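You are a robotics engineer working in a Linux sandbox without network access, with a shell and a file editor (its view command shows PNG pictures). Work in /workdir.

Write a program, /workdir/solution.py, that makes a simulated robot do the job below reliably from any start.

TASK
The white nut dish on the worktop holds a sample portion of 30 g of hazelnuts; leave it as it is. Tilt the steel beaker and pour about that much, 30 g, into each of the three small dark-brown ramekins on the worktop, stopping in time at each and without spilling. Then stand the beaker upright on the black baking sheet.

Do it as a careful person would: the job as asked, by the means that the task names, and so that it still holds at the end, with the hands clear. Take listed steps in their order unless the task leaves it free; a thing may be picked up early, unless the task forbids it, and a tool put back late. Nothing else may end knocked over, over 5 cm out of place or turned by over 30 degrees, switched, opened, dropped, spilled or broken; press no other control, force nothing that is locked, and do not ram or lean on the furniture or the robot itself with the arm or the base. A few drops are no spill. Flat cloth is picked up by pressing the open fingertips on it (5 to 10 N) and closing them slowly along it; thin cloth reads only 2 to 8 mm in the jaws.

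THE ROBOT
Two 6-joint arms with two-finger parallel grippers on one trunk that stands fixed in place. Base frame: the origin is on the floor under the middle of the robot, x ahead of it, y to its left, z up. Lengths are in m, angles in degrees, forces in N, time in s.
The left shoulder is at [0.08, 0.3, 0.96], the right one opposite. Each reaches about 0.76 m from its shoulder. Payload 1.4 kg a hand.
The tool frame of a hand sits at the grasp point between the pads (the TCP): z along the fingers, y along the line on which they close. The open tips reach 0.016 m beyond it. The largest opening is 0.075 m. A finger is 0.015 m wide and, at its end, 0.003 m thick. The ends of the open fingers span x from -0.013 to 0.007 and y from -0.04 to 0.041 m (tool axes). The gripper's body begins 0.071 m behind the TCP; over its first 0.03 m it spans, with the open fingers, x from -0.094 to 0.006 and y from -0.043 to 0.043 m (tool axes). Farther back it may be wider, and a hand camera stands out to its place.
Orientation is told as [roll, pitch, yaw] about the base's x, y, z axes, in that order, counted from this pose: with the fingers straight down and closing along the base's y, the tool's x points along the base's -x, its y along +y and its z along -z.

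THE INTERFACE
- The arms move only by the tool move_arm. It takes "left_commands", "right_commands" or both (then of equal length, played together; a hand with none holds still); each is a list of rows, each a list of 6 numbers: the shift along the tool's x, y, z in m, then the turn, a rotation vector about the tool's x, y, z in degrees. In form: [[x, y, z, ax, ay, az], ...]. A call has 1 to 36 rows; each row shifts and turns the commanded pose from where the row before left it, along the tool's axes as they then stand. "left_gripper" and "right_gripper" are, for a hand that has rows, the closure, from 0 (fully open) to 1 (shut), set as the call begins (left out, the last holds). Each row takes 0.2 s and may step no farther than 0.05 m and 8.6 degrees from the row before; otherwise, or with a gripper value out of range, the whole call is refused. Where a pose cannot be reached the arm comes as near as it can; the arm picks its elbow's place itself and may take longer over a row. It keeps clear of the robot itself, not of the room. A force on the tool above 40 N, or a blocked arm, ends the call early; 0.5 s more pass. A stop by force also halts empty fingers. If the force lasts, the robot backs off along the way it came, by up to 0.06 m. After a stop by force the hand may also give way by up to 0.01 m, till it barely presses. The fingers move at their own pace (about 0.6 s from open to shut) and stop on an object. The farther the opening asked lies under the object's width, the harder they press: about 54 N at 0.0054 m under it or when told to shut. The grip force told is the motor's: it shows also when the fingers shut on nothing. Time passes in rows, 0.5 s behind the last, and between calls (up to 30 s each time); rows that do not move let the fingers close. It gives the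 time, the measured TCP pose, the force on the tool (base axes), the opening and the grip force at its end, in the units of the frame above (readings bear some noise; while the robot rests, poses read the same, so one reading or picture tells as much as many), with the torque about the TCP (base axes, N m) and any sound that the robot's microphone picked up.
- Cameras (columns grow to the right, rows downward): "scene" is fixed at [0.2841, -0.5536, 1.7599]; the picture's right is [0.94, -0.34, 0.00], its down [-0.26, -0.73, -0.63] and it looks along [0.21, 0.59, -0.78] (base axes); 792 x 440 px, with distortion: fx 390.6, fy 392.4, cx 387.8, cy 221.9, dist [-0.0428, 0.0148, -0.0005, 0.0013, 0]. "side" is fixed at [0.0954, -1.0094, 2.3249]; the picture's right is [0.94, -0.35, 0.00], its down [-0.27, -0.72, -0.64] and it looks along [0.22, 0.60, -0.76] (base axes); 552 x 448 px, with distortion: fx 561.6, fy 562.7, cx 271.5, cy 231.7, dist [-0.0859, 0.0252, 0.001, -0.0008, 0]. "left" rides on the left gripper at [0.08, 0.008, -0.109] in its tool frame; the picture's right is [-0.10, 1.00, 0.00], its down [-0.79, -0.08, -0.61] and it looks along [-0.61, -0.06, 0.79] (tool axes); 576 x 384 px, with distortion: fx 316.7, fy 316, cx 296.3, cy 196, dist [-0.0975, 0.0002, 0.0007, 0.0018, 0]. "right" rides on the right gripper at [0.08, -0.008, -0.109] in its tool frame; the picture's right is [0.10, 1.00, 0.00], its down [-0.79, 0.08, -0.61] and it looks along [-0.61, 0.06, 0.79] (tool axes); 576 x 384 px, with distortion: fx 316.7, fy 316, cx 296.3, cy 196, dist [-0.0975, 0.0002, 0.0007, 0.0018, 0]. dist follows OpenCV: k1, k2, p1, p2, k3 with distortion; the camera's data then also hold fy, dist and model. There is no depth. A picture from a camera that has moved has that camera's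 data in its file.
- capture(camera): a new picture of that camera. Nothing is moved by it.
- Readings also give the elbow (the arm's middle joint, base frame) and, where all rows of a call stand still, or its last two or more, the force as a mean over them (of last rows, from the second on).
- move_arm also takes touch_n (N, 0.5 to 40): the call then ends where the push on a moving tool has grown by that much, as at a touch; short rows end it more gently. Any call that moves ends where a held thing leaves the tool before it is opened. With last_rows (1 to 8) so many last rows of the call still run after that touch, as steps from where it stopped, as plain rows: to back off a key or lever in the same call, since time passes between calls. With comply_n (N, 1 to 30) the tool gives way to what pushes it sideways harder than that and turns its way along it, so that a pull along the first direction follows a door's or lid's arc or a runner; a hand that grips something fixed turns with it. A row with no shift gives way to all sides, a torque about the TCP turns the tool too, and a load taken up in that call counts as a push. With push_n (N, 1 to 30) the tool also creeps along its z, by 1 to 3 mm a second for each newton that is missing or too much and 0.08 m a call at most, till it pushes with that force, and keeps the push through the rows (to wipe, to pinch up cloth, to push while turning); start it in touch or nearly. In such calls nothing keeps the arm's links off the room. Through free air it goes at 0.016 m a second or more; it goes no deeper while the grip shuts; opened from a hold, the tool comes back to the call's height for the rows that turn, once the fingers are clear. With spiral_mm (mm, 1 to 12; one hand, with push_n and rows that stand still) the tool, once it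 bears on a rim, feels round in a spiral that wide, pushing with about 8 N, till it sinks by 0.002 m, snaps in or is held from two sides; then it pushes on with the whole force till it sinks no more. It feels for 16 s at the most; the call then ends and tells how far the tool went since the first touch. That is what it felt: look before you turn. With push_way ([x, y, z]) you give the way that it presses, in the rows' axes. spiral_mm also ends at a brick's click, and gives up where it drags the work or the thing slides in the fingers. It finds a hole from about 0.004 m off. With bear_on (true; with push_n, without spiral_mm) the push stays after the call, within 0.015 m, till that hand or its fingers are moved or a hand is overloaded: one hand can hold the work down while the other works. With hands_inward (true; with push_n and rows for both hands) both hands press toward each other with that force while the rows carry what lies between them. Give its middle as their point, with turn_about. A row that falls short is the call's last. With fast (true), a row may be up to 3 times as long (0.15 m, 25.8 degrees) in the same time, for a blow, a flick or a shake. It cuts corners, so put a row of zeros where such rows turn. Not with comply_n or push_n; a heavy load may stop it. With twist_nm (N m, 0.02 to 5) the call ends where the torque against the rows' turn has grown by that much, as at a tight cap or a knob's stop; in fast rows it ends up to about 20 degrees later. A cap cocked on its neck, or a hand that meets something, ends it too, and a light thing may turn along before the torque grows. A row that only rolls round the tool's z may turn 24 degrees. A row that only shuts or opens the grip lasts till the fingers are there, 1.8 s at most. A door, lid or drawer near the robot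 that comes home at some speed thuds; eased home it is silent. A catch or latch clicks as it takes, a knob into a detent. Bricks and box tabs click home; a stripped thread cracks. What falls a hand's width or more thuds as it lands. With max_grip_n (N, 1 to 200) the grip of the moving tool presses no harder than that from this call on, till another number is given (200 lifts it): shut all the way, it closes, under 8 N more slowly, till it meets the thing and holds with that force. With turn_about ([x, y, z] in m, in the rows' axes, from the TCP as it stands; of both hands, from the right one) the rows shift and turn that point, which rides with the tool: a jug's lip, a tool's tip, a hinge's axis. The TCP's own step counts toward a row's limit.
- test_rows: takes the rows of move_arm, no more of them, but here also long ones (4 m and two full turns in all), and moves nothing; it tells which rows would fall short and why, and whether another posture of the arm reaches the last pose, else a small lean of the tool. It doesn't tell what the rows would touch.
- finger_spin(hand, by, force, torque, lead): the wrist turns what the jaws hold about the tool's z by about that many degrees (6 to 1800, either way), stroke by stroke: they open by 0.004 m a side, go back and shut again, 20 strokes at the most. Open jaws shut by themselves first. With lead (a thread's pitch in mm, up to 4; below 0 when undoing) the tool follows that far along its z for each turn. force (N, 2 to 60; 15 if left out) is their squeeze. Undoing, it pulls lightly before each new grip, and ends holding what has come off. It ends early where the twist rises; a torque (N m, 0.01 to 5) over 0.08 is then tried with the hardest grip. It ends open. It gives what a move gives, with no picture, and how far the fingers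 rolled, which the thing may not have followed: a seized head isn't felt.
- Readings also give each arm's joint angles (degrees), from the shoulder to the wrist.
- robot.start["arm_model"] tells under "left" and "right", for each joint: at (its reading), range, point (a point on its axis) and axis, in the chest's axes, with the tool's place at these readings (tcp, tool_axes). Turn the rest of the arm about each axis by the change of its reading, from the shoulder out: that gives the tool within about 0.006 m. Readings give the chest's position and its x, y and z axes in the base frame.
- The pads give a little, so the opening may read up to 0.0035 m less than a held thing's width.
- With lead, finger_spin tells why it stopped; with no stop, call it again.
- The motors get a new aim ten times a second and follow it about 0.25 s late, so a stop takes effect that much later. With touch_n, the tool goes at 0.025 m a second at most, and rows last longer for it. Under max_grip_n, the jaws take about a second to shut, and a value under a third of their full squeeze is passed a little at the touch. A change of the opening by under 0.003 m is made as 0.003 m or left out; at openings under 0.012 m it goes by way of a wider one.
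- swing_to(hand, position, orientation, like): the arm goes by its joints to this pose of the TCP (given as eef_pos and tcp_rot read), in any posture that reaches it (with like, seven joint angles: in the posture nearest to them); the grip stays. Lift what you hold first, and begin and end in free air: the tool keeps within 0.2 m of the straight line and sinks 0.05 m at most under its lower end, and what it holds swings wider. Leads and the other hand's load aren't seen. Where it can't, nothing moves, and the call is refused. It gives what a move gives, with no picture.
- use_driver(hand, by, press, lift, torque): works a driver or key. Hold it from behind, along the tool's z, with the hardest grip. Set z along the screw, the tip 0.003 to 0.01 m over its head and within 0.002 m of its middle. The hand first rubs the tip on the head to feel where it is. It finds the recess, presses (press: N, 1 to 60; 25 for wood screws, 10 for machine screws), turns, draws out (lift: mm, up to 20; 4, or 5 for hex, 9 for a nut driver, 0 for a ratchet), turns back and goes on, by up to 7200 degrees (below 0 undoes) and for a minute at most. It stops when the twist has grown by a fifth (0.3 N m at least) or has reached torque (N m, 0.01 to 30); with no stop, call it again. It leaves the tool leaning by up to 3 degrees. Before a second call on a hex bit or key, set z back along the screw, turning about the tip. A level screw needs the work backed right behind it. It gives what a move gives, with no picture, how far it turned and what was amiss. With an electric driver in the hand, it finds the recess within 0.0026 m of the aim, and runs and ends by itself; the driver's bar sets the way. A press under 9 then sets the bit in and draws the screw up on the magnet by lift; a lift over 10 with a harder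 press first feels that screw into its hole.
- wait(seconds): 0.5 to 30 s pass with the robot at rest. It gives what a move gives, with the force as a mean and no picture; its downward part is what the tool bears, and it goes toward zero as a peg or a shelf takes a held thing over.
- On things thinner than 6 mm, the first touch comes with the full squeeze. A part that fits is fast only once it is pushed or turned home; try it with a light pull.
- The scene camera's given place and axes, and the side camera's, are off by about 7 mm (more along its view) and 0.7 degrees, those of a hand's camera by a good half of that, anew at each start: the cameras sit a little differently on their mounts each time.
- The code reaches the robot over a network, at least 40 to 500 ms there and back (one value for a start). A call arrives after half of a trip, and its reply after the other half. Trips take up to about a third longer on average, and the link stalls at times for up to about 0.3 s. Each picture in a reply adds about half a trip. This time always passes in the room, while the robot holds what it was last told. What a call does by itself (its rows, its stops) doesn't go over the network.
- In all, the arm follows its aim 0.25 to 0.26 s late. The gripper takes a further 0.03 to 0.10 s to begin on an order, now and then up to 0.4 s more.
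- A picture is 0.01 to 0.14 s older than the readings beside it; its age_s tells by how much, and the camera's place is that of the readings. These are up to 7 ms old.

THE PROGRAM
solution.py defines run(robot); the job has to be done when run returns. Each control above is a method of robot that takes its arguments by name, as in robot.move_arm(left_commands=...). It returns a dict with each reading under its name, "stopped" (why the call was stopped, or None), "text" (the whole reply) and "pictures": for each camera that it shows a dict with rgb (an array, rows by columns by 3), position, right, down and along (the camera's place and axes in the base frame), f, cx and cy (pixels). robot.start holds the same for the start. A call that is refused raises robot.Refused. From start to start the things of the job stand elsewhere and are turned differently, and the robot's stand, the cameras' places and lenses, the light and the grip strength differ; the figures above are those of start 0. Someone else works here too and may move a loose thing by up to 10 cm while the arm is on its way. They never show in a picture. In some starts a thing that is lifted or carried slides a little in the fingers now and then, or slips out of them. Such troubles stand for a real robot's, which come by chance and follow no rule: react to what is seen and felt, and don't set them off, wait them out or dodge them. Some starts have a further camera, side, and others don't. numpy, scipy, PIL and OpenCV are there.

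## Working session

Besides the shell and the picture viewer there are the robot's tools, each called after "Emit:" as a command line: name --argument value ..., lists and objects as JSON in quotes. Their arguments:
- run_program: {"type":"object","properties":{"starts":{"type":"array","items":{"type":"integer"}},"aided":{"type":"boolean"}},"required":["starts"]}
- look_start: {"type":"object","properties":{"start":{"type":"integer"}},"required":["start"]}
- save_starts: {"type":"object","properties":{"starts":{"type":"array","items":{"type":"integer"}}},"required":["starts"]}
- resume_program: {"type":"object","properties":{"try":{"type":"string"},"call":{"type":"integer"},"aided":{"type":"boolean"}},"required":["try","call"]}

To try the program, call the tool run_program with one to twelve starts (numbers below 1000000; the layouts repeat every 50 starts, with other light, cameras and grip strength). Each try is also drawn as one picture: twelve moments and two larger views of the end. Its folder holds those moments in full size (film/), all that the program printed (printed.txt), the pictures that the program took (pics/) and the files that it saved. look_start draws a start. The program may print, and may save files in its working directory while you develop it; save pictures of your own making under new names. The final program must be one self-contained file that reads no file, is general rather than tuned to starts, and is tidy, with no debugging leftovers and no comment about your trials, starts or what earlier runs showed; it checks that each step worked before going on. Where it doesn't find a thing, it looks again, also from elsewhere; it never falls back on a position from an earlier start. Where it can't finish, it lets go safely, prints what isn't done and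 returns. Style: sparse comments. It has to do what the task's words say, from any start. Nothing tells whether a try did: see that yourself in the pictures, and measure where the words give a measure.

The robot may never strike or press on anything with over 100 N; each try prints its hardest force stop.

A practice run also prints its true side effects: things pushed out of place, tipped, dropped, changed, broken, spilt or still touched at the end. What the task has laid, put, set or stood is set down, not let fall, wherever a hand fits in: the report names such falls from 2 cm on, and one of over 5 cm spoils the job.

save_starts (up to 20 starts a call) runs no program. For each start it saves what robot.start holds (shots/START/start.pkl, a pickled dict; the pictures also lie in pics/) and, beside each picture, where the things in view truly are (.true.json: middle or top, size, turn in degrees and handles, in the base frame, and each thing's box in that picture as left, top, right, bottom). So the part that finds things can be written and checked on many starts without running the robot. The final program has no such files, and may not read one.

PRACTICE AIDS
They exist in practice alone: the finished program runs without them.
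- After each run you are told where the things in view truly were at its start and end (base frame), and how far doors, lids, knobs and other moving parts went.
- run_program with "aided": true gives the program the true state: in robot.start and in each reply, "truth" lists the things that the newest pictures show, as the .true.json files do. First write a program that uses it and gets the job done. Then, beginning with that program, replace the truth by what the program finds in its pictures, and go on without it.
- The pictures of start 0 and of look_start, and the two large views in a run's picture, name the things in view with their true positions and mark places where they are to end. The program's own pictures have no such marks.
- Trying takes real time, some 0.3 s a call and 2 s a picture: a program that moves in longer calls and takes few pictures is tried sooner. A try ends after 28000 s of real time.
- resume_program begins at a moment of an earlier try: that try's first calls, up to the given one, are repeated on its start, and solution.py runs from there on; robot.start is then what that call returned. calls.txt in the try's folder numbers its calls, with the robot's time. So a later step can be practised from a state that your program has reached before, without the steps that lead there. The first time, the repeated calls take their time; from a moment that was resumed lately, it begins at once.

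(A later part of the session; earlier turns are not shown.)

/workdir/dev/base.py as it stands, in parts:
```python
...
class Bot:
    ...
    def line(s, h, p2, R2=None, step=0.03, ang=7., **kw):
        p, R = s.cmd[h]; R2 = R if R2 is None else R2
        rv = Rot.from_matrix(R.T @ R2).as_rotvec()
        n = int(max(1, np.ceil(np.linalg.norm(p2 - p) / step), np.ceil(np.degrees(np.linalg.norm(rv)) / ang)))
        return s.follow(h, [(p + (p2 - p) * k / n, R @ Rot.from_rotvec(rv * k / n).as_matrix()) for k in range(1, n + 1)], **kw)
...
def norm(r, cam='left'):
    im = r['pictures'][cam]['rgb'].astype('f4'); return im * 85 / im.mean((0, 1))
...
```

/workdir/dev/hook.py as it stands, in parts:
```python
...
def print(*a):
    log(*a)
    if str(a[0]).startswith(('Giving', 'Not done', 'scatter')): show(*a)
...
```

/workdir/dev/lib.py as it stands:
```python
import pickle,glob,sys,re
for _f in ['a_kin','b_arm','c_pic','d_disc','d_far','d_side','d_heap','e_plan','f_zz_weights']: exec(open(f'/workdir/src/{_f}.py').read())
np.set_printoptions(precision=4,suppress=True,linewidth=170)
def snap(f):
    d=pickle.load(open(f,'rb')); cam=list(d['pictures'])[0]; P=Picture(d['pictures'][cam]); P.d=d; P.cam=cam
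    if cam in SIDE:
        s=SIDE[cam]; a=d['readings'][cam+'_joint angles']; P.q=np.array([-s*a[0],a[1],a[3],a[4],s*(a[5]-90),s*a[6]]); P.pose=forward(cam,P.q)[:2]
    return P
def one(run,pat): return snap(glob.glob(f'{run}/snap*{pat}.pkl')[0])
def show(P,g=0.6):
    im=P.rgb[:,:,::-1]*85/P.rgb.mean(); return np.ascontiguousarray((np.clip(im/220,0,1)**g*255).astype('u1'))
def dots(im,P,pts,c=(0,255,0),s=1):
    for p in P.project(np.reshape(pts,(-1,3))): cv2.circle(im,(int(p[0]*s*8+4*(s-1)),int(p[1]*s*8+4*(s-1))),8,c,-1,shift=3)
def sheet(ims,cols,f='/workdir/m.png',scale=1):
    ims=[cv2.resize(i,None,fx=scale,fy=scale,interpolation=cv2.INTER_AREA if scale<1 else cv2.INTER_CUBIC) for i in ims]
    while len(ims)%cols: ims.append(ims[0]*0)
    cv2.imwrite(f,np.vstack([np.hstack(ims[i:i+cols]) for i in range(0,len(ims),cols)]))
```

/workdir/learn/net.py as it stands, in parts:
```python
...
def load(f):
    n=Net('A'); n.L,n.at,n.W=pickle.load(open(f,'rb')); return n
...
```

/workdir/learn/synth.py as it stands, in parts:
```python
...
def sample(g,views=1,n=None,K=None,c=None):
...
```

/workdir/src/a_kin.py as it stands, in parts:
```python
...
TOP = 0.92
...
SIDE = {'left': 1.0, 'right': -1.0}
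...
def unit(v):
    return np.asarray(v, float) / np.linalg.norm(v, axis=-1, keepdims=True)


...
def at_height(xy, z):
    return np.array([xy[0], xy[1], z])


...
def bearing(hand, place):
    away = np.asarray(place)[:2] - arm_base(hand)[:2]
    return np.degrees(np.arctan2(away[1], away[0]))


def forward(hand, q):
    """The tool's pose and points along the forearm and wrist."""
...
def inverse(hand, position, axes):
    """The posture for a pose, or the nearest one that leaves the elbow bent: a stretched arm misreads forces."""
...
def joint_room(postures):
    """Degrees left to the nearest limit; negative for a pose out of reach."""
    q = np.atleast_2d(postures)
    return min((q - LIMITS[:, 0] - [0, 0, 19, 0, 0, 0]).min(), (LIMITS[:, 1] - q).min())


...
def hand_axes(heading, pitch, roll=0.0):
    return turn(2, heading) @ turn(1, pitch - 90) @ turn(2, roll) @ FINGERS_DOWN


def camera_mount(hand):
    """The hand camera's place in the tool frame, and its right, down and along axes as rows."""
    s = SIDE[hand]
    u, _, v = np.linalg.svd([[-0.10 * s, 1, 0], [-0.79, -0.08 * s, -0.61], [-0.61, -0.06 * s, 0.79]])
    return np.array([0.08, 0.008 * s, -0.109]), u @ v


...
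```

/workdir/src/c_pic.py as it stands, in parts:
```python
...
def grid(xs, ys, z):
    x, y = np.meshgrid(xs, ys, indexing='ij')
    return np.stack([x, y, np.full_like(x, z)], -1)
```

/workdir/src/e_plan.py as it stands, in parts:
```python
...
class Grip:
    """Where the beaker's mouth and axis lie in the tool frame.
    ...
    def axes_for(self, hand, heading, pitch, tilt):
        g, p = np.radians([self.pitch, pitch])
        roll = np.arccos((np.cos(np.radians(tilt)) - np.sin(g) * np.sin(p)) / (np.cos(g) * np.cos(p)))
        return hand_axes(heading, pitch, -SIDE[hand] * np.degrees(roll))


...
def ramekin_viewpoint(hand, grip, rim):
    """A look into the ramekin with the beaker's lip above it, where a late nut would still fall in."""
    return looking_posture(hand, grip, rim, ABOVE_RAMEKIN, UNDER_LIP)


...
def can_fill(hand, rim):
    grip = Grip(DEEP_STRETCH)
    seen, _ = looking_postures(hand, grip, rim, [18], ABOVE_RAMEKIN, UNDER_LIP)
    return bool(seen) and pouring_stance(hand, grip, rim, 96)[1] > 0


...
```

View /workdir/m.png

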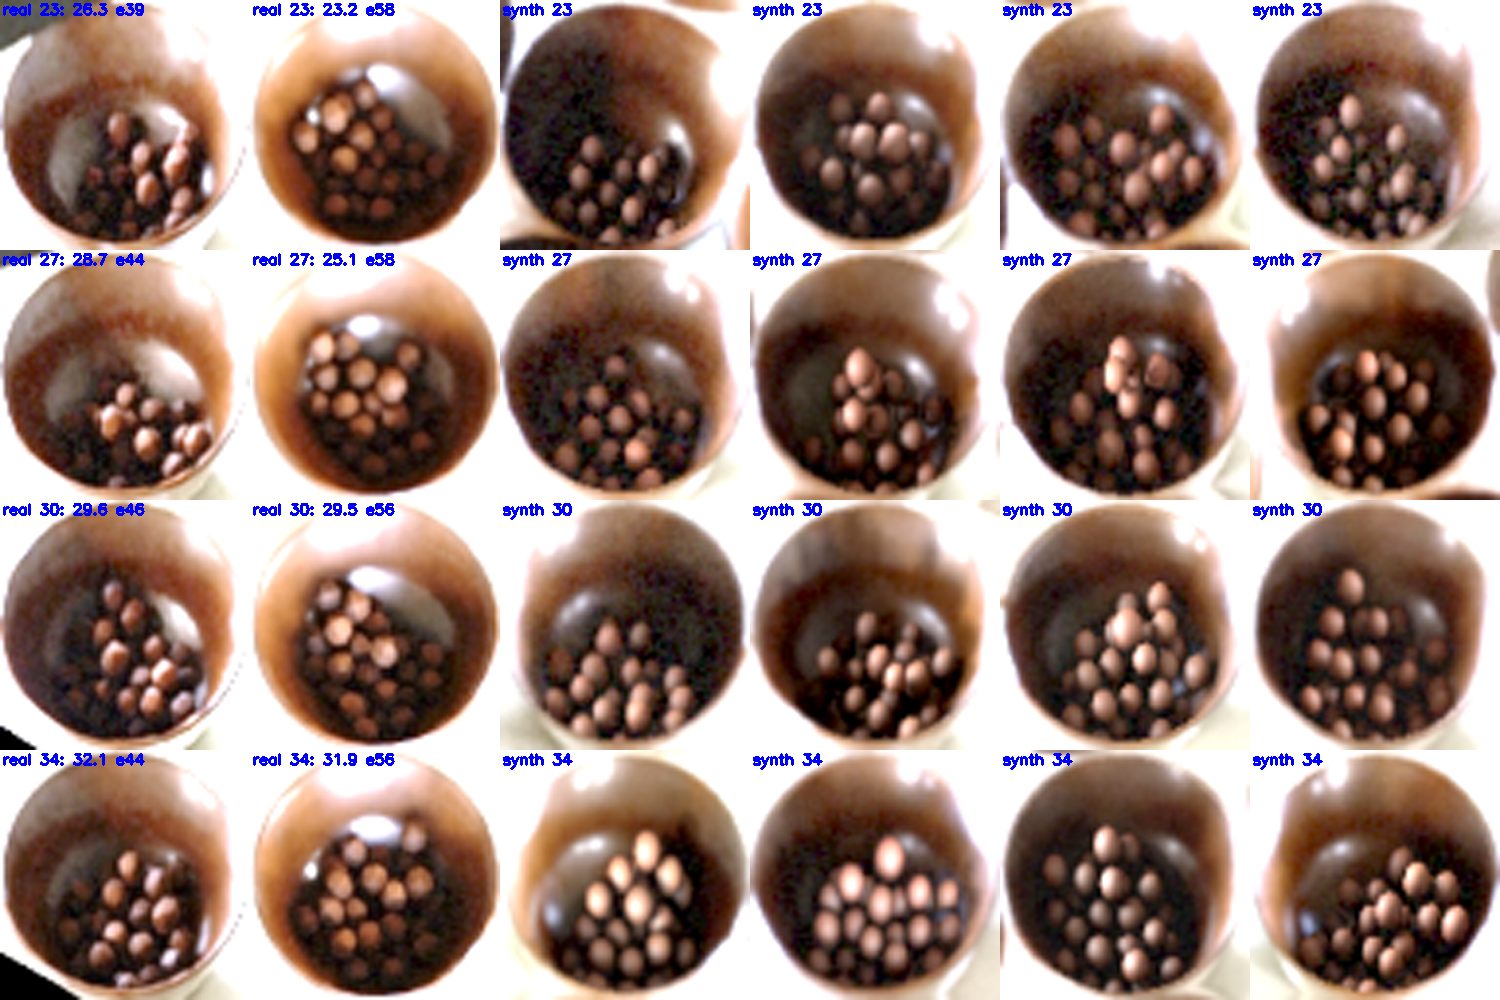

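```bash
cd /workdir && cat > dev/elev.py <<'E'
exec(open('/workdir/dev/lib.py').read())
import json
R=[]
for f in sorted(glob.glob('/workdir/shots/*/start.pkl')):
    s=int(f.split('/')[-2])
    if s>=40: continue
    T=json.load(open(glob.glob(f[:-9]+'pics/*scene.true.json')[0])); T=T if isinstance(T,list) else T['things']
    R+=[at_height(t['centre'],.961) for t in T if t['name']=='ramekin']
print(len(R))
def el(hand,q,r):
    p,A,_=forward(hand,q); return np.degrees(np.arcsin(unit(p+A@camera_mount(hand)[0]-r)[2]))
def best(hand,grip,r,away,spot,tilt,pitches,slants=(0,),rolls=(90,)):
    eye,camera=camera_mount(hand); sight=eye+away*unit(np.array([-SIDE[hand]*spot[0],spot[1],1])@camera); out=[(0,0,0,0)]
    for p in pitches:
      for sl in slants:
        for ro in rolls:
            hd=bearing(hand,r)+SIDE[hand]*sl
            A=grip.axes_for(hand,hd,p,tilt) if grip else hand_axes(hd,p,-SIDE[hand]*ro); q=inverse(hand,r-A@sight,A)
            if joint_room(q)>0: out.append((el(hand,q,r),p,sl,ro))
    return max(out)
if __name__=='__main__':
    g=Grip(-.3); Q=[0,10,25,50,75,100]
    RR=[r for r in R if can_fill('right',r)]; RL=[r for r in R if not can_fill('right',r)]; print(len(RR),len(RL))
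    for hand,S in (('right',RR),('left',R),('left',RL)): print('now',hand,np.percentile([el(hand,ramekin_viewpoint(hand,g,r),r) for r in S],Q).round())
    for hand,S in (('right',RR),('left',R),('left',RL)):
      for spot in ((.6,-.22),(.66,-.3)):
        for tilt in (60,69):
          b=np.array([best(hand,g,r,.22,spot,tilt,range(10,42,2),(0,-10,10)) for r in S]); print('held',hand,spot,tilt,np.percentile(b[:,0],Q).round(),np.median(b,0))
    for hand,S in (('left',R),('left',RR),('right',R)):
      for spot in ((.6,-.22),(.3,-.3),(0,-.3)):
          b=np.array([best(hand,None,r,.22,spot,0,range(10,70,3),(0,),(60,90,112)) for r in S]); print('free',hand,spot,np.percentile(b[:,0],Q).round(),np.median(b,0))
E
python dev/elev.py
```

```text
114
86 28
now right [38. 40. 43. 46. 46. 46.]
now left [36. 46. 46. 46. 46. 46.]
now left [36. 43. 46. 46. 46. 46.]
held right (0.6, -0.22) 60 [36. 38. 42. 47. 52. 52.] [46.5136 32.      0.     90.    ]
held right (0.6, -0.22) 69 [42. 44. 50. 54. 59. 59.] [53.9494 33.      0.     90.    ]
held right (0.66, -0.3) 60 [38. 41. 45. 50. 56. 56.] [49.615 31.     0.    90.   ]
held right (0.66, -0.3) 69 [46. 47. 51. 57. 63. 63.] [ 56.7007  32.     -10.      90.    ]
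held left (0.6, -0.22) 60 [35. 45. 50. 52. 52. 52.] [52.0011 40.      0.     90.    ]
held left (0.6, -0.22) 69 [40. 53. 58. 59. 59. 59.] [59.3735 40.      0.     90.    ]
held left (0.66, -0.3) 60 [38. 48. 52. 56. 56. 56.] [56.0729 40.      0.     90.    ]
held left (0.66, -0.3) 69 [44. 55. 61. 63. 63. 63.] [63.2484 40.      0.     90.    ]
held left (0.6, -0.22) 60 [35. 42. 45. 52. 52. 52.] [52.0011 40.      0.     90.    ]
held left (0.6, -0.22) 69 [40. 48. 52. 59. 59. 59.] [59.3735 40.      0.     90.    ]
held left (0.66, -0.3) 60 [38. 44. 47. 55. 56. 56.] [54.778 38.     0.    90.   ]
held left (0.66, -0.3) 69 [44. 51. 54. 63. 63. 63.] [ 63.2484  40.     -10.      90.    ]
free left (0.6, -0.22) [60. 72. 80. 85. 85. 85.] [ 84.7607  52.       0.     112.    ]
free left (0.3, -0.3) [57. 68. 73. 79. 80. 80.] [ 78.7875  61.       0.     112.    ]
free left (0, -0.3) [49. 59. 64. 68. 68. 68.] [ 67.57  67.     0.   112.  ]
free left (0.6, -0.22) [66. 77. 82. 85. 85. 85.] [ 84.7607  52.       0.     112.    ]
free left (0.3, -0.3) [60. 70. 75. 80. 80. 80.] [ 79.6907  64.       0.     112.    ]
free left (0, -0.3) [54. 62. 66. 68. 68. 68.] [ 67.57  67.     0.   112.  ]
free right (0.6, -0.22) [ 0. 51. 63. 72. 82. 85.] [ 71.648  34.      0.    112.   ]
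free right (0.3, -0.3) [ 0. 48. 57. 65. 75. 80.] [ 65.1742  43.       0.     112.    ]
free right (0, -0.3) [ 0. 44. 52. 57. 66. 68.] [ 56.923  52.      0.    112.   ]
```

```bash
cd /workdir && cat > dev/nuts.py <<'E'
exec(open('/workdir/dev/lib.py').read())
ims=[]
for f in [f for p in sys.argv[1:] for f in sorted(glob.glob(f'/workdir/runs/{p}/snap*count*'))]:
    P=snap(f); t=np.array(P.d['extra']); o=np.arange(-.11,.11,.00045); im=P.sample(grid(t[0]+o,t[1]+o,TOP+.006)); im=np.nan_to_num(im/np.nanmedian(im,(0,1)),nan=1)
    red=cv2.GaussianBlur(im[...,0]-im[...,1:].mean(-1),(0,0),3); b=cv2.GaussianBlur(im[...,0],(0,0),3.5)-cv2.GaussianBlur(im[...,0],(0,0),8)
    dark=(im[...,1]<.68).astype('u1'); n,lab,st,c=cv2.connectedComponentsWithStats(dark)
    w=[(s[2]*.45,s[3]*.45) for s in st[1:] if 300<s[4]<900]
    print(f[-40:],np.round(w,1).tolist(),'dist %.3f'%np.linalg.norm(P.eye-t))
    i=np.ascontiguousarray((np.clip(im[...,::-1]/1.1,0,1)**.8*255).astype('u1'))
    for k in range(0,220,10): cv2.line(i,(int(k/.45),0),(int(k/.45),6),(255,0,0))
    ims.append(i)
sheet(ims,3)
E
python dev/nuts.py 034_start14 034_start84 017_start14
```

```text
uns/034_start14/snap_079_left_count1.pkl [[16.7, 12.6], [15.3, 14.0], [15.3, 14.0], [14.4, 15.3]] dist 0.315
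uns/034_start14/snap_081_left_count2.pkl [[14.0, 13.0], [14.0, 13.5], [13.0, 12.6], [8.1, 14.4], [11.2, 14.4], [13.0, 15.3], [11.2, 17.1]] dist 0.318
uns/034_start84/snap_066_left_count1.pkl [[14.8, 9.5], [17.6, 12.6], [17.6, 12.6], [11.2, 14.0], [10.8, 16.2]] dist 0.320
uns/034_start84/snap_068_left_count2.pkl [[14.4, 15.3], [12.2, 11.2]] dist 0.322
uns/017_start14/snap_044_left_count2.pkl [] dist 0.508
uns/017_start14/snap_046_left_count0.pkl [] dist 0.388
numpy/lib/_nanfunctions_impl.py:1216: RuntimeWarning: All-NaN slice encountered
  return fnb._ureduce(a, func=_nanmedian, keepdims=keepdims,
```

View /workdir/m.png

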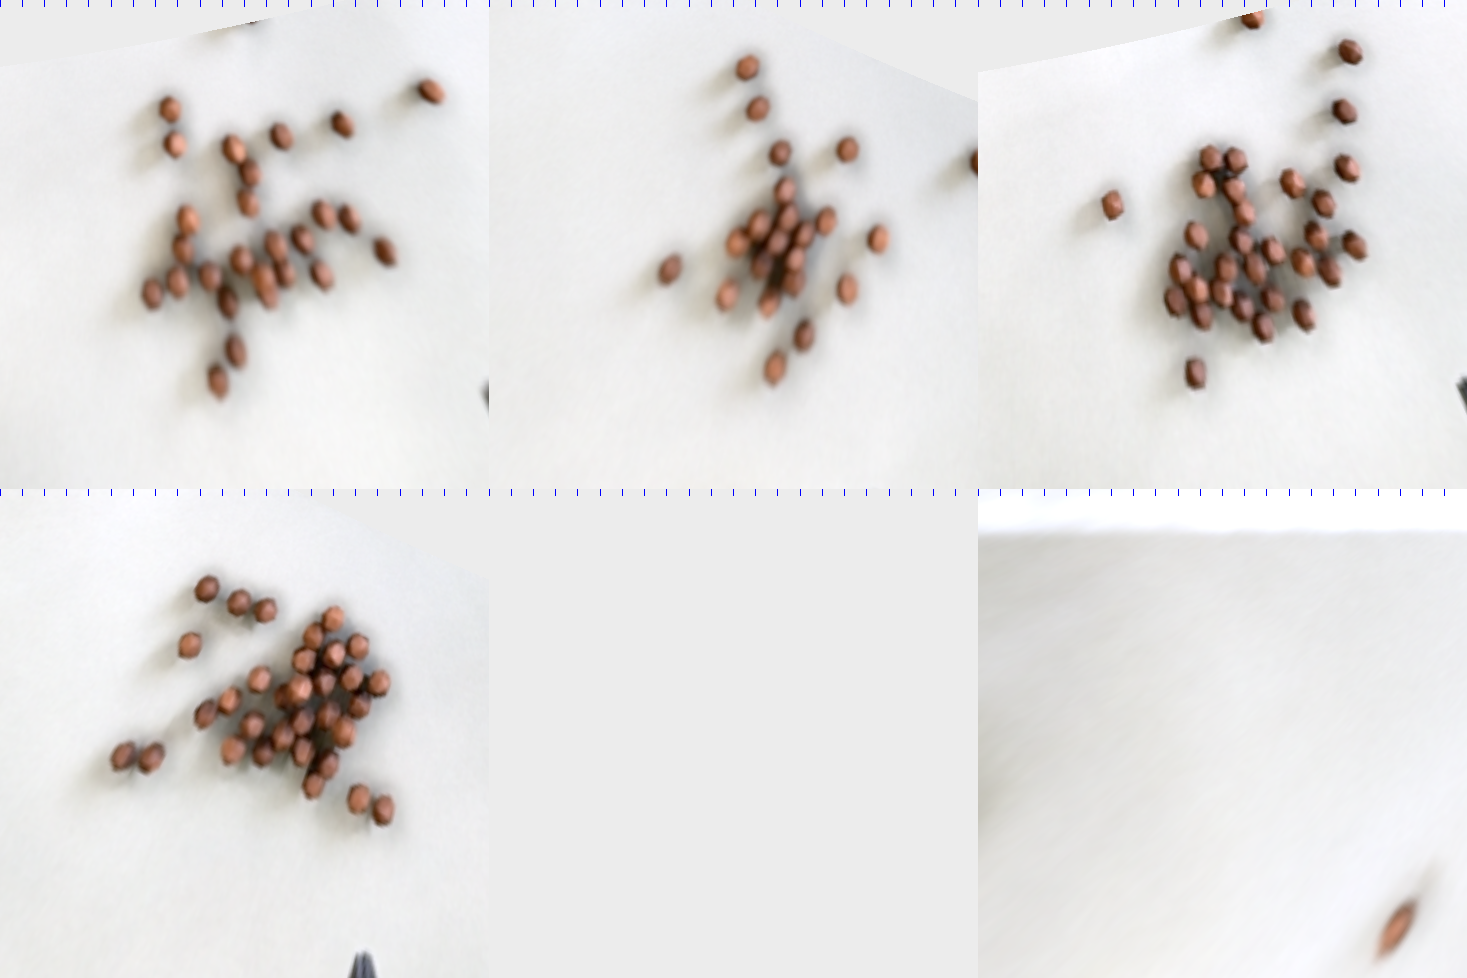

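```bash
cd /workdir; ls; ls src dev learn; wc -l src/*.py | tail -12; cat dev/mk.sh
```

```text
dev
learn
m.png
m1.png
m2.png
old
pics
runs
shots
solution.py
src
start0
dev:
arm0.py
base.py
bk.py
bk2.py
bv.py
cache.py
cam.py
clear.py
crude.py
ctl0.py
dump.py
e1.py
e10.py
e2.py
e3.py
e4.py
e5.py
e6.py
e7.py
e7base.py
e8.py
e9.py
elev.py
f1.py
far.pkl
farst.py
fing.py
foot.py
fs1.pkl
fs1.py
fs2.py
fs3.pkl
fs3.py
g1.py
g2.py
g3.py
g4.py
g5.py
geo.py
gripof.py
gseq.py
h1.py
h2.py
h3.py
hook.py
kin.py
labels.py
lay.py
lib.py
lib0.py
loose.py
mk.sh
mont.py
moved.py
moved2.py
mv.py
mv1.py
mv2.py
mv3.py
near.py
nuts.py
ov.py
ov0.png
ov1.png
ov2.png
ov3.png
ov4.png
ov5.png
ov6.png
p1.py
p2.py
p3.py
p4.py
p5.py
p6.py
pics.py
r1.py
s1.py
s10.py
s2.py
s3.py
s4.py
scatter.py
seq.py
seq2.py
sh1.py
smoke.py
sq.py
st.py
t1.py
t2.py
t3.py
t4.py
t5.py
t6.py
t7.py
t8.py
tr.pkl
tr.py
trp.py
v1.py
w1.py
w2.py
w3.py
w4.py
wide.py
x1.py
x2.py
x3.py
z.png
z.py
z1.py

learn:
P.json
a.log
a.pkl
a0.pkl
b.log
b.pkl
build.py
cmp.py
dose.py
empties.pkl
ev.py
fit.py
g1.log
g2.log
gen.py
heap_head.py
look.py
net.py
real.py
synth.py
train.py
x1.npy
x2.npy
y1.npz
y2.npz
zoom.py

src:
a_kin.py
b_arm.py
c_pic.py
d_disc.py
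d_far.py
d_heap.py
d_side.py
e_plan.py
f_hand.py
f_job.py
f_zz_weights.py
  134 src/a_kin.py
   97 src/b_arm.py
   34 src/c_pic.py
   87 src/d_disc.py
   93 src/d_far.py
   32 src/d_heap.py
   63 src/d_side.py
  212 src/e_plan.py
  291 src/f_hand.py
  243 src/f_job.py
  264 src/f_zz_weights.py
 1550 total
#!/bin/bash
cd /workdir; cat src/[a-f]_*.py "$@" > solution.py; python -c "exec(open('solution.py').read())" && echo built
```

```bash
cd /workdir; cat src/f_job.py
```

```text
FIRST_TILT, LAST_TILT = 83.0, 125.0
OVERVIEWS = (('right', 0.52, -0.2), ('left', 0.48, 0.2), ('right', 0.45, -0.36), ('left', 0.64, 0.16), ('right', 0.66, -0.3))


class Doser:
    """Chooses the tilt of each shake from what the shakes before it have given."""

    def __init__(self):
        self.hand = self.grip = None
        self.tilt, self.reached, self.running = FIRST_TILT, FIRST_TILT, False

    def begin(self, hand):
        """A new grip starts from less tilt, more so in the other hand: each has its own errors."""
        if hand is not self.hand:
            self.reached -= 5
        if hand.grip is not self.grip:
            self.tilt, self.running = max(self.reached + hand.grip.lost_tilt - 4, FIRST_TILT), False
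        self.hand, self.grip = hand, hand.grip

    def learn(self, grams, dose):
        """More tilt while nothing comes; less after a dose, as nuts that have begun to run come more easily."""
        self.reached = max(self.reached, self.tilt - self.grip.lost_tilt)
        self.running |= dose >= 3
        if dose >= 3:
            self.tilt -= dose * np.interp(grams, (8, 20), (0, 0.28))
        elif dose < 2:
            self.tilt += np.interp(grams, (3, 12, 22) if self.running else (16, 20, 26), (2, 1.5, 0.8))


class Job:
    """Keeps the places of the things as the fixed cameras have them; shift leads to the working hand's places."""

    def __init__(self, robot):
        self.robot = robot
        self.left, self.right = self.hands = Hand(robot, 'left'), Hand(robot, 'right')
        self.ramekins = self.beaker = self.sheet = None
        self.shift, self.confirmed = np.zeros(2), False
        self.grams, self.too_far, self.hand_overs, self.on_sheet = np.zeros(3), set(), 0, False
        self.doser, self.least_overhang = Doser(), 0.003

    @property
    def holder(self):
        return next((hand for hand in self.hands if hand.grip), None)

    @property
    def unfilled(self):
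        return [k for k in range(3) if self.grams[k] < ENOUGH - 1]

    @property
    def obstacles(self):
        return self.ramekins + self.shift, Sheet(self.sheet.middle + self.shift, self.sheet.yaw)

    def look_around(self, beaker_within=np.inf):
        pictures = [Picture(self.robot.capture(camera=name)['pictures'][name])
                    for name in ('scene', 'side') if name in self.robot.start['pictures']]
        views = list(OVERVIEWS)
        while True:
            ramekins, beaker, sheet = survey(pictures)
            self.sheet = sheet or self.sheet
            if beaker is not None and (self.beaker is None or not self.holder and distance(beaker, self.beaker) < beaker_within):
                self.beaker = beaker
            if self.ramekins is None and len(ramekins) >= 3:
                self.ramekins = np.array(ramekins[:3])
            elif self.ramekins is not None and ramekins:
                moves = np.minimum(distance(self.ramekins[:, None], np.array(ramekins)), 0.125)
                for old, new in zip(*linear_sum_assignment(moves)):
                    if moves[old, new] < 0.125:
                        self.ramekins[old] = ramekins[new]
            if self.ramekins is not None and self.beaker is not None and self.sheet:
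                return
            if not views:
                raise Hopeless('the beaker, the three ramekins and the sheet were not all found')
            name, x, y = views.pop(0)
            hand = getattr(self, name)
            pictures.append(hand.look_down(np.array([x, y, TOP]), 0.44))
            hand.park()

    def sighted(self, seen, known):
        if distance(seen, known + self.shift) > (0.09 if self.confirmed else 0.04):
            raise Trouble('something has been moved')
        self.shift, self.confirmed = seen[:2] - known, False

    def rim_of(self, hand, k):
        return at_height(self.ramekins[k] + self.shift, TOP + RAMEKIN_HEIGHT + hand.rise)

    def reaches(self, hand, k):
        return hand is self.left or (k not in self.too_far and can_fill(hand.hand, self.rim_of(hand, k)))

    @property
    def wanted(self):
        return self.right if all(self.reaches(self.right, k) for k in self.unfilled) else self.left

    def put(self, hand, spot, heading, **options):
        self.beaker = spot[:2] - self.shift
        mouth = hand.put(spot, heading, **options)
        self.beaker = mouth[:2] - self.shift
        return mouth

    def stand_back(self, hand):
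        hand.park()
        self.look_around(beaker_within=0.06)

    def take(self):
        """Picks the beaker up with the hand that needs it, or with the other where that one gets at it better.

        A beaker that is too far off for a firm grip is drawn nearer instead."""
        def awkwardness(hand):
            grip, _, room = choose_grip(hand.hand, at_height(self.beaker + self.shift, TOP + BEAKER_HEIGHT), *self.obstacles)
            return (max(grip.stretch, 0.3) + 30 * max(AMPLE_ROOM - room, 0) + 0.15 * hand.misses
                    - (0.07 + 0.35 * self.hand_overs) * (hand is self.wanted))

        hand = min(self.hands, key=awkwardness)
        mouth = hand.see_beaker(self.beaker + self.shift)
        self.sighted(mouth, self.beaker)
        grip, heading, _ = choose_grip(hand.hand, mouth, *self.obstacles, min(DEEP_STRETCH + 0.1 * hand.misses, 0))
        hand.misses += 1
        mouth = hand.grasp(mouth, heading, grip)
        hand.misses = 0
        if hand.grip.stretch > FIRM_STRETCH:
            spot = nearer_spot(mouth, heading, *self.obstacles)
            hand.draw(mouth, spot, heading)
            self.beaker = spot[:2] - self.shift
            return self.stand_back(hand)
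        hand.lift(mouth, heading)
        if not hand.holds_well():
            self.put(hand, mouth, heading, hover=0.03)
            self.stand_back(hand)

    def hand_over(self, hand, taker):
        height = TOP + BEAKER_HEIGHT + hand.rise
        place = relay_spot(hand.hand, hand.grip, taker.hand, height, *self.obstacles)
        if place is None:
            spot = at_height(self.beaker + self.shift, height)
            place = spot, approach(hand.hand, hand.grip, spot, *self.obstacles)[0]
        self.hand_overs += 1
        self.least_overhang -= 0.002 * (hand is taker)
        self.put(hand, *place)
        self.stand_back(hand)

    def fit_to_pour(self, hand, slack=1.0):
        trusted = hand.grip is self.doser.grip or hand.grip.stretch < DEEP_STRETCH + 0.08
        return hand.holds_well(slack) and hand.grip.overhang > self.least_overhang - 0.008 * trusted

    def fill(self, hand, k):
        """Shakes nuts in, a few at a time, till there is a portion or the grip needs renewing."""
        rim = hand.see_ramekin(self.rim_of(hand, k))
        self.sighted(rim.place, self.ramekins[k])
        if hand is self.right and not can_fill(hand.hand, rim.place):
            self.too_far.add(k)
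            return
        self.grams[k] = max(self.grams[k] - 1, hand.portion(rim))
        self.doser.begin(hand)
        self.hand_overs, chosen_at = 0, -np.inf
        while self.grams[k] < ENOUGH and self.fit_to_pour(hand):
            tilt = self.doser.tilt
            if tilt > chosen_at + 10:
                (stance, room), chosen_at = pouring_stance(hand.hand, hand.grip, rim.place, tilt), tilt
            if tilt > LAST_TILT or room < -6:
                raise Hopeless('no more nuts come out of the beaker')
            hand.shake(rim.place, stance, tilt, rim.place + np.c_[self.ramekins - self.ramekins[k], np.zeros(3)])
            rim = hand.see_ramekin(rim.place, arrived=True)
            self.sighted(rim.place, self.ramekins[k])
            before = self.grams[k]
            self.grams[k] = max(before - 1, hand.portion(rim))
            self.doser.learn(self.grams[k], self.grams[k] - before)
        hand.tip_back()

    def finish(self, hand):
        sheet = hand.see_sheet(self.sheet.middle + self.shift)
        if sheet is None:
            raise Trouble('the baking sheet is not where it was seen')
        self.sheet = Sheet(sheet.middle - self.shift, sheet.yaw)
        place = sheet_spot(hand.hand, hand.grip, sheet, TOP + BEAKER_HEIGHT + hand.rise, self.obstacles[0])
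        if place is None:
            raise Trouble('the baking sheet is out of reach')
        mouth = self.put(hand, *place)
        self.on_sheet = (hand.see_sheet(sheet.middle) or sheet).gap(mouth) < -BEAKER_FOOT
        hand.park()

    def step(self):
        hand = self.holder
        if hand is None:
            return self.take()
        near = [k for k in self.unfilled if self.reaches(hand, k)]
        proven = hand.grip is self.doser.grip
        if near and self.fit_to_pour(hand, 0.6 if proven else 1):
            fullness = self.grams if proven else -self.grams  # the first dose of a new grip may be a large one
            self.fill(hand, max(near, key=lambda k: (fullness[k], distance(self.ramekins[k], arm_base(hand.hand)))))
        elif not self.unfilled and hand is self.right:
            self.finish(hand)
        else:
            self.hand_over(hand, self.wanted)

    def recover(self):
        for hand in self.hands:
            if not hand.parked:
                hand.recover()
        self.look_around()
        self.confirmed = True

    def do(self):
        for hand in self.hands:
            hand.go(PARKED + 15 * hand.aside)
            hand.parked = True
        self.look_around()
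        action, progress, idle = self.step, 0.0, 0
        while not self.on_sheet:
            try:
                action()
                action = self.step
            except Trouble as trouble:
                print(f'Looking again: {trouble}.')
                action, idle = self.recover, idle + 2
            progress, idle = (self.grams.sum(), 0) if self.grams.sum() > progress + 4 else (progress, idle + 1)
            if idle > 30:
                raise Hopeless('the job makes no headway')

    def give_up(self):
        """Stands the beaker on the sheet, or else anywhere free, and takes the hands away."""
        for action in (lambda hand: hand.parked or hand.recover(),
                       lambda hand: hand.grip and hand is self.right and self.finish(hand),
                       lambda hand: hand.grip and self.hand_over(hand, hand), Hand.park):
            for hand in self.hands:
                try:
                    action(hand)
                except (Trouble, self.robot.Refused) as trouble:
                    print(f'While letting go: {trouble}.')


def run(robot):
    job = Job(robot)
    try:
        job.do()
    except (Trouble, Hopeless, robot.Refused) as trouble:
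        print(f'Giving up: {trouble}.')
        job.give_up()
    print('Estimated portions:', ', '.join(f'{grams:.0f} g' for grams in job.grams))
    if job.unfilled:
        print(f'Not done: {len(job.unfilled)} of the ramekins lack their portion.')
    if not job.on_sheet:
        print('Not done: the beaker is not known to stand on the baking sheet.')
```

```bash
cd /workdir; cat src/f_hand.py src/d_heap.py
```

```text
# Skills of one hand. Its places are as its own camera and joint readings have them.

STANDING_SPREAD = np.array([0.007, 0.007, 0.008, 0.02, 0.03])
HELD_SPREAD = np.array([0.005, 0.002, 0.007, 0.09, 0.035])


def plain_opening(depth):
    """The opening that the jaws read at this depth, unless the beaker sits cocked between them."""
    return 2 * beaker_radius(depth) - 0.0026


class Hand(Arm):
    def __init__(self, robot, hand):
        super().__init__(robot, hand)
        self.grip, self.gripper, self.tips_aside, self.rise, self.misses = None, None, 0.0, 0.0, 0
        self.empty_views = [Picture(robot.start['pictures'][hand])]
        self.parked, self.aside = False, np.array([SIDE[hand], 0, 0, 0, 0, 0])

    def leave(self):
        if self.parked:
            self.parked = False
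            self.go(READY)

    def park(self):
        if self.grip:
            self.go(READY + 30 * self.aside)
        elif not self.parked:
            self.go(READY, PARKED + 15 * self.aside, closure=0.0)
            self.parked = True

    def back_off(self):
        """Opens the fingers and takes them away, upward first so that they cannot hook the beaker's rim."""
        self.follow([self.q] * 3, closure=0.0)
        position, axes, _ = forward(self.hand, self.q)
        self.go(*[inverse(self.hand, position - back * axes[:, 2] + up * UP, axes)
                  for back, up in ((0.01, 0.045), (0.09, 0.09))], stride=0.025)

    def recover(self):
        """Gets free after a stop or a slip, and out of the cameras' way."""
        self.take(self.robot.wait(seconds=0.5))
        if self.grip and not self.holds:
            self.grip, self.load, self.adrift = None, 0.0, True
            self.restart()
        if self.adrift and not self.grip:
            self.back_off()
        if self.adrift:
            self.anchor()
        if self.grip:
            position, axes, _ = forward(self.hand, self.q)
            self.go(inverse(self.hand, position + 0.05 * UP, axes))
        self.park()

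    def look_down(self, place, away):
        """A picture of the worktop around a place, without what the fingers and the held beaker cover."""
        self.leave()
        self.go(looking_posture(self.hand, self.grip, place, away))
        picture = self.see_held() if self.grip else self.picture()
        position, axes = self.pose
        height, width = picture.rgb.shape[:2]
        tips = picture.project(position + np.array([[0.01, -0.05, 0.022], [0.01, 0.05, 0.022]]) @ axes.T)
        shapes = [np.vstack([tips, [(x, y * height) for x in (0, width) for y in (0.85, 1)]])]
        if self.grip:
            left, right = outline(picture.eye, position + axes @ self.grip.mouth, axes @ self.grip.axis)[:2]
            shapes.append(picture.project(np.vstack([left + 0.1 * (left - right), right + 0.1 * (right - left)])))
        mask = np.zeros((height, width), np.uint8)
        for shape in shapes:
            cv2.fillConvexPoly(mask, cv2.convexHull(shape.astype(np.int32)), 1)
        picture.rgb[mask > 0] = np.nan
        return picture

    def see_beaker(self, place):
        self.leave()
        mouth = at_height(place, TOP + BEAKER_HEIGHT + self.rise)
        for shift in ([0, 0, 0], [-0.04, 0, 0.03], [0, -0.05 * SIDE[self.hand], 0.03]):
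            aim = mouth + shift
            for _ in range(3):
                self.go(beaker_viewpoint(self.hand, aim), closure=0.0)
                picture = self.picture()
                rim = find_rim(picture, at_height(aim, mouth[2]), BEAKER_MOUTH - 0.002,
                               lambda rim: body_score(picture, rim.place) > 0.25)
                if rim is None:
                    break
                self.empty_views[1:] = [picture]
                if distance(rim.place, aim) < 0.035:
                    return rim.place
                aim = at_height(rim.place, aim[2])
        raise Trouble('the beaker is not where it was seen')

    def see_standing(self, mouth, between=False):
        """The mouth of the beaker that stands just beyond the open fingers, or between them; or None."""
        picture, (position, axes) = self.picture(), self.pose
        if not between:
            self.gripper = gripper_mask(self.empty_views + [picture])
            self.tips_aside = fingertip_offset(picture, self.gripper, position, axes)
        aside, best, most = self.tips_aside * axes[:, 1], None, 0.63
        for higher in np.array([0, -1, 1]) * (0.015 if between else 0.025):
            seen, _, score = fit_beaker(picture, mouth + aside + higher * UP, UP, STANDING_SPREAD, self.gripper)
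            if score > most + 0.05:
                best, most = seen - aside, score
            if most > 0.8:
                break
        return best

    def edge_up(self, mouth, heading, stretch):
        """Brings the fingers round the rim of a far beaker in steps, with a look after each: a long arm strays."""
        steps_left, most, ahead = 2, MOST_STRETCH, turn(2, heading)[:, 0]
        for _ in range(10):
            back = 0.022 * steps_left
            grip = reaching_grip(self.hand, mouth + (0.004 - back) * ahead, heading, stretch, most)
            self.go(standing_posture(self.hand, grip, mouth, heading, back=back), stride=0.02)
            self.settle(0.002, 2)
            if self.miss()[2] < -0.007 and grip.pitch < 1:  # the camera rests on the worktop
                most, self.trim = grip.stretch - 0.15, np.zeros(6)
            seen = self.see_standing(mouth, between=True)
            if seen is None:
                steps_left = min(steps_left + 1, 3)
                continue
            mouth = seen
            short, aside, low = (grip.upright(mouth, heading)[0] - self.pose[0]) @ turn(2, heading)
            if abs(aside) < 0.003 + 0.001 * steps_left and low > -0.006 - 0.2 * back:
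                if not steps_left and short < 0.008:
                    return mouth, grip
                steps_left = max(steps_left - 1, 0)
        self.back_off()
        raise Trouble('the fingers did not get round the beaker')

    def grasp(self, mouth, heading, grip):
        """Closes the fingers on the standing beaker and returns where its mouth is."""
        def before(back, up=0.0):
            return standing_posture(self.hand, grip, mouth, heading, up, back)

        first = grip = Grip(min(grip.stretch, RIM_STRETCH))
        self.go(before(0.09, 0.085), before(0.08, 0.03))
        self.go(before(STANDOFF), stride=0.015)
        self.settle()
        mouth = self.see_standing(mouth)
        if mouth is None:
            self.back_off()
            raise Trouble('the beaker is not in front of the fingers')
        grip = reaching_grip(self.hand, mouth, heading, first.stretch)
        if grip.stretch > FIRM_STRETCH:
            mouth, grip = self.edge_up(mouth, heading, first.stretch)
        else:
            self.go(before(STANDOFF - 0.01))
            self.settle(0.0015)
            self.go(before(0), stride=0.02)
            self.settle(0.004, 2)
        self.rise = mouth[2] - TOP - BEAKER_HEIGHT
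        position, axes = self.pose
        self.follow([self.q] * 4, closure=1.0, max_grip_n=20 if grip.stretch >= RIM_STRETCH else 200)
        if not self.holds:
            self.back_off()
            raise Trouble('the fingers did not close on the beaker')
        grip.mouth, grip.axis = axes.T @ (mouth - position) * [1, 0, 1], unit(axes.T @ UP * [1, 0, 1])
        self.grip, self.load, grip.opening = grip, 0.27, self.opening
        return mouth

    def lift(self, mouth, heading):
        self.go(standing_posture(self.hand, self.grip, mouth, heading, 0.08), stride=0.015)
        self.weigh()
        self.see_held()

    @property
    def holds(self):
        return 0.052 < self.opening < 0.073

    def holds_well(self, slack=1.0):
        """Whether the beaker has slid and swung in the fingers by less than this share of what a pour allows."""
        grip, deepest = self.grip, DEEP_GRIP + 0.023 * slack
        return (grip.misfits < 2 and 0.02 < grip.depth < deepest and self.opening > plain_opening(deepest) - 0.0005
                and grip.ahead < 0.006 + 0.008 * slack and -14 * slack < grip.swing < 20 * slack)

    def see_held(self):
        """A picture, by which the grip is corrected where the beaker has slid in the fingers."""
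        if not self.holds:
            raise Trouble('the beaker has slipped out')
        picture, grip = self.picture(), self.grip
        position, axes = self.pose

        def fit(mouth, spread):
            mouth, axis, score = fit_beaker(picture, position + axes @ mouth, axes @ grip.axis, spread, self.gripper)
            return axes.T @ (mouth - position), unit(axes.T @ axis * [1, 0, 1]), score

        narrowing = max(min(grip.opening, plain_opening(grip.depth)) - self.opening, 0)
        slid = narrowing * BEAKER_HEIGHT / (BEAKER_MOUTH - BEAKER_FOOT) / 2
        grip.mouth, grip.opening = grip.mouth + slid * grip.axis, min(grip.opening, self.opening)
        mouth, axis, score = fit(grip.mouth, HELD_SPREAD * (1.5 if slid > 0.004 else 1))
        if self.opening > plain_opening(0.041) and score < 0.9:
            by_the_rim = fit(0.008 * grip.axis, HELD_SPREAD * [1, 1, 1, 2, 1])
            if by_the_rim[2] > max(score + 0.05, 0.75):
                grip.mouth, grip.axis, _ = mouth, axis, score = by_the_rim
        grip.misfits = 0 if score > 0.6 else grip.misfits + 1
        if score > 0.55:
            grip.mouth, grip.axis = 0.3 * grip.mouth + 0.7 * mouth, unit(0.3 * grip.axis + 0.7 * axis)
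        return picture

    def set_down(self, mouth, heading):
        """Lowers the beaker till it is borne, eases off and opens the fingers; returns where its mouth then is."""
        def above(height):
            return standing_posture(self.hand, self.grip, mouth, heading, height)

        self.weigh(0.5)
        for depth in (0.012, 0.027, 0.042, 0.057):
            self.go(above(-depth), stride=0.008)
            if -self.miss()[2] > 0.009:
                break
        floor = -depth - self.miss()[2]
        self.load = 0.1
        self.go(above(floor - 0.002))
        self.load = 0.0
        self.follow([self.q] * 3, closure=0.0)
        self.grip = None
        return mouth + floor * UP

    def draw(self, mouth, spot, heading):
        """Moves the beaker, held by its rim, to a nearer spot just above the worktop."""
        self.go(standing_posture(self.hand, self.grip, mouth, heading, 0.02), stride=0.012)
        self.weigh()
        self.go(standing_posture(self.hand, self.grip, spot, heading, 0.018), stride=0.015)
        self.set_down(spot, heading)
        self.back_off()

    def put(self, mouth, heading, hover=0.08):
        """Stands the beaker under this place of its mouth, lets go and returns where the mouth is then seen."""
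        self.go(standing_posture(self.hand, self.grip, mouth, heading, hover), stride=min(hover, 0.042))
        self.see_held()
        self.go(standing_posture(self.hand, self.grip, mouth, heading, 0.03), stride=0.02)
        mouth = self.set_down(mouth, heading)
        position, axes, _ = forward(self.hand, self.q)
        self.go(inverse(self.hand, position - STANDOFF * axes[:, 2], axes), stride=0.02)
        mouth = self.see_standing(mouth)
        self.go(inverse(self.hand, position - 0.08 * axes[:, 2] + 0.1 * UP, axes), stride=0.03)
        if mouth is None:
            raise Trouble('the beaker is not seen standing where it was put')
        return mouth

    def see_sheet(self, place):
        """The sheet near a place, or None."""
        for away in (0.38, 0.44):
            middle = at_height(place, TOP + self.rise)
            score, sheet = find_sheet(self.look_down(middle, away), middle, 0.14)
            if score > 0.4:
                if distance(sheet.middle, place) < 0.04 or away > 0.4:
                    return sheet
                place = sheet.middle
        return None

    def see_ramekin(self, place, arrived=False):
        """The rim of the ramekin near a place, seen whole and from the usual side."""
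        for shift in ([0, 0, 0], [-0.04, 0, 0.02], [0, -0.05 * SIDE[self.hand], 0.02], [0.04, 0.04 * SIDE[self.hand], 0]):
            aim = place + shift
            for _ in range(3):
                if not arrived:
                    self.go(ramekin_viewpoint(self.hand, self.grip, aim))
                self.weigh(0.4)
                rim = find_rim(self.see_held(), aim, RAMEKIN_RADIUS)
                if rim is None:
                    arrived = False
                    break
                if np.linalg.norm(rim.place - aim) < 0.014 and rim.quality > 0.7:
                    return rim
                aim, arrived = rim.place, False
        raise Trouble('a ramekin is not where it was seen')

    def shake(self, rim, stance, tilt, rims):
        """Tips the beaker to this tilt, jogs it once along itself, tips it back and returns to look."""
        def at(back, ahead=0.0):
            posture = pouring_posture(self.hand, self.grip, rim + 0.0004 * back * UP, stance, tilt - back, ahead)
            return clear_of(self.hand, self.grip, posture, rims)

        last = np.clip(tilt - LOOKING_TILT, 15, 20)
        rows = self.way(at(14)) + [at(7), at(2), at(0), at(0, STROKE), at(0), at(8), at(14), at(14), at(14), at(last)]
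        viewpoint = ramekin_viewpoint(self.hand, self.grip, rim)
        rows += self.steps(rows[-1], viewpoint, 0.032)
        self.follow(rows[:-1] + [rows[-2] + share * (viewpoint - rows[-2]) for share in (0.6, 0.9, 1)], fast=True)

    def tip_back(self):
        """Raises the lip, so that no nut drops off it on the way."""
        self.go(self.q + [0, 0, 0, 0, 0, 20 * SIDE[self.hand]])

    def portion(self, rim):
        """The grams in the ramekin, from more pictures where it is near a portion."""
        guesses = [grams_in(rim)]
        while len(guesses) < 3 and abs(np.mean(guesses) - ENOUGH) < 4 / len(guesses):
            again = find_rim(self.picture(), rim.place, RAMEKIN_RADIUS)
            if again is None or again.quality < 0.7 or np.linalg.norm(again.place - rim.place) > 0.01:
                break
            guesses.append(grams_in(again))
        return np.mean(guesses)


def bowl_view(rim):
    """The ramekin as seen straight on, in units of the worktop's colour."""
    ray = unit(rim.place - rim.picture.eye)
    right = unit(np.cross(ray, UP))
    u, v = np.meshgrid(np.linspace(-1, 1, 177), np.linspace(-1, 1, 177))
    angles = np.arctan2(-v, u) + np.arctan2(right[1], right[0])
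    radii = np.hypot(u, v) * (rim.shape[0] + rim.shape[3] * np.cos(2 * angles) + rim.shape[4] * np.sin(2 * angles))
    points = rim.middle + radii[..., None] * np.stack([np.cos(angles), np.sin(angles), 0 * u], -1)
    return rim.picture.sample(points) / worktop_colour(rim.picture, rim.place)


def grams_in(rim):
    """The grams of nuts in a ramekin, as a small convolutional network counts them."""
    def cells(count):
        return np.meshgrid(*[(np.arange(count) + 0.5) * 2 / count - 1] * 2)

    view = cv2.resize(np.nan_to_num(bowl_view(rim), nan=0.1).astype(np.float32), (64, 64), interpolation=cv2.INTER_AREA)
    x = np.log((view + 0.03) / 0.15) @ [[0.4, 1, 0], [0.4, -1, 0.7], [0.2, 0, -0.7]] * (np.hypot(*cells(64)) < 0.94)[..., None]
    elevation = np.degrees(np.arcsin(unit(rim.picture.eye - rim.place)[2]))
    weights = np.frombuffer(base64.b85decode(''.join(NET_WEIGHTS.split())), np.int8) / 127
    for number, (size, stride, gap, outputs, scale) in enumerate(NET_LAYERS):
        if number == 3:
            x = np.dstack([x, *cells(16), np.full((16, 16), elevation / 10 - 5)])
        reach = gap * (size - 1) + 1
        x = np.pad(x, [((reach - stride) // 2,) * 2] * 2 + [(0, 0)])
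        patches = np.lib.stride_tricks.sliding_window_view(x, (reach, reach), (0, 1))[::stride, ::stride, :, ::gap, ::gap]
        kernel, bias, weights = np.split(weights, [patches[0, 0].size * outputs, (patches[0, 0].size + 1) * outputs])
        y = scale * (patches.reshape(*patches.shape[:2], -1) @ kernel.reshape(-1, outputs) + bias)
        x = np.maximum(y, 0.1 * y)
    return max(float(y.sum()), 0.0)
```

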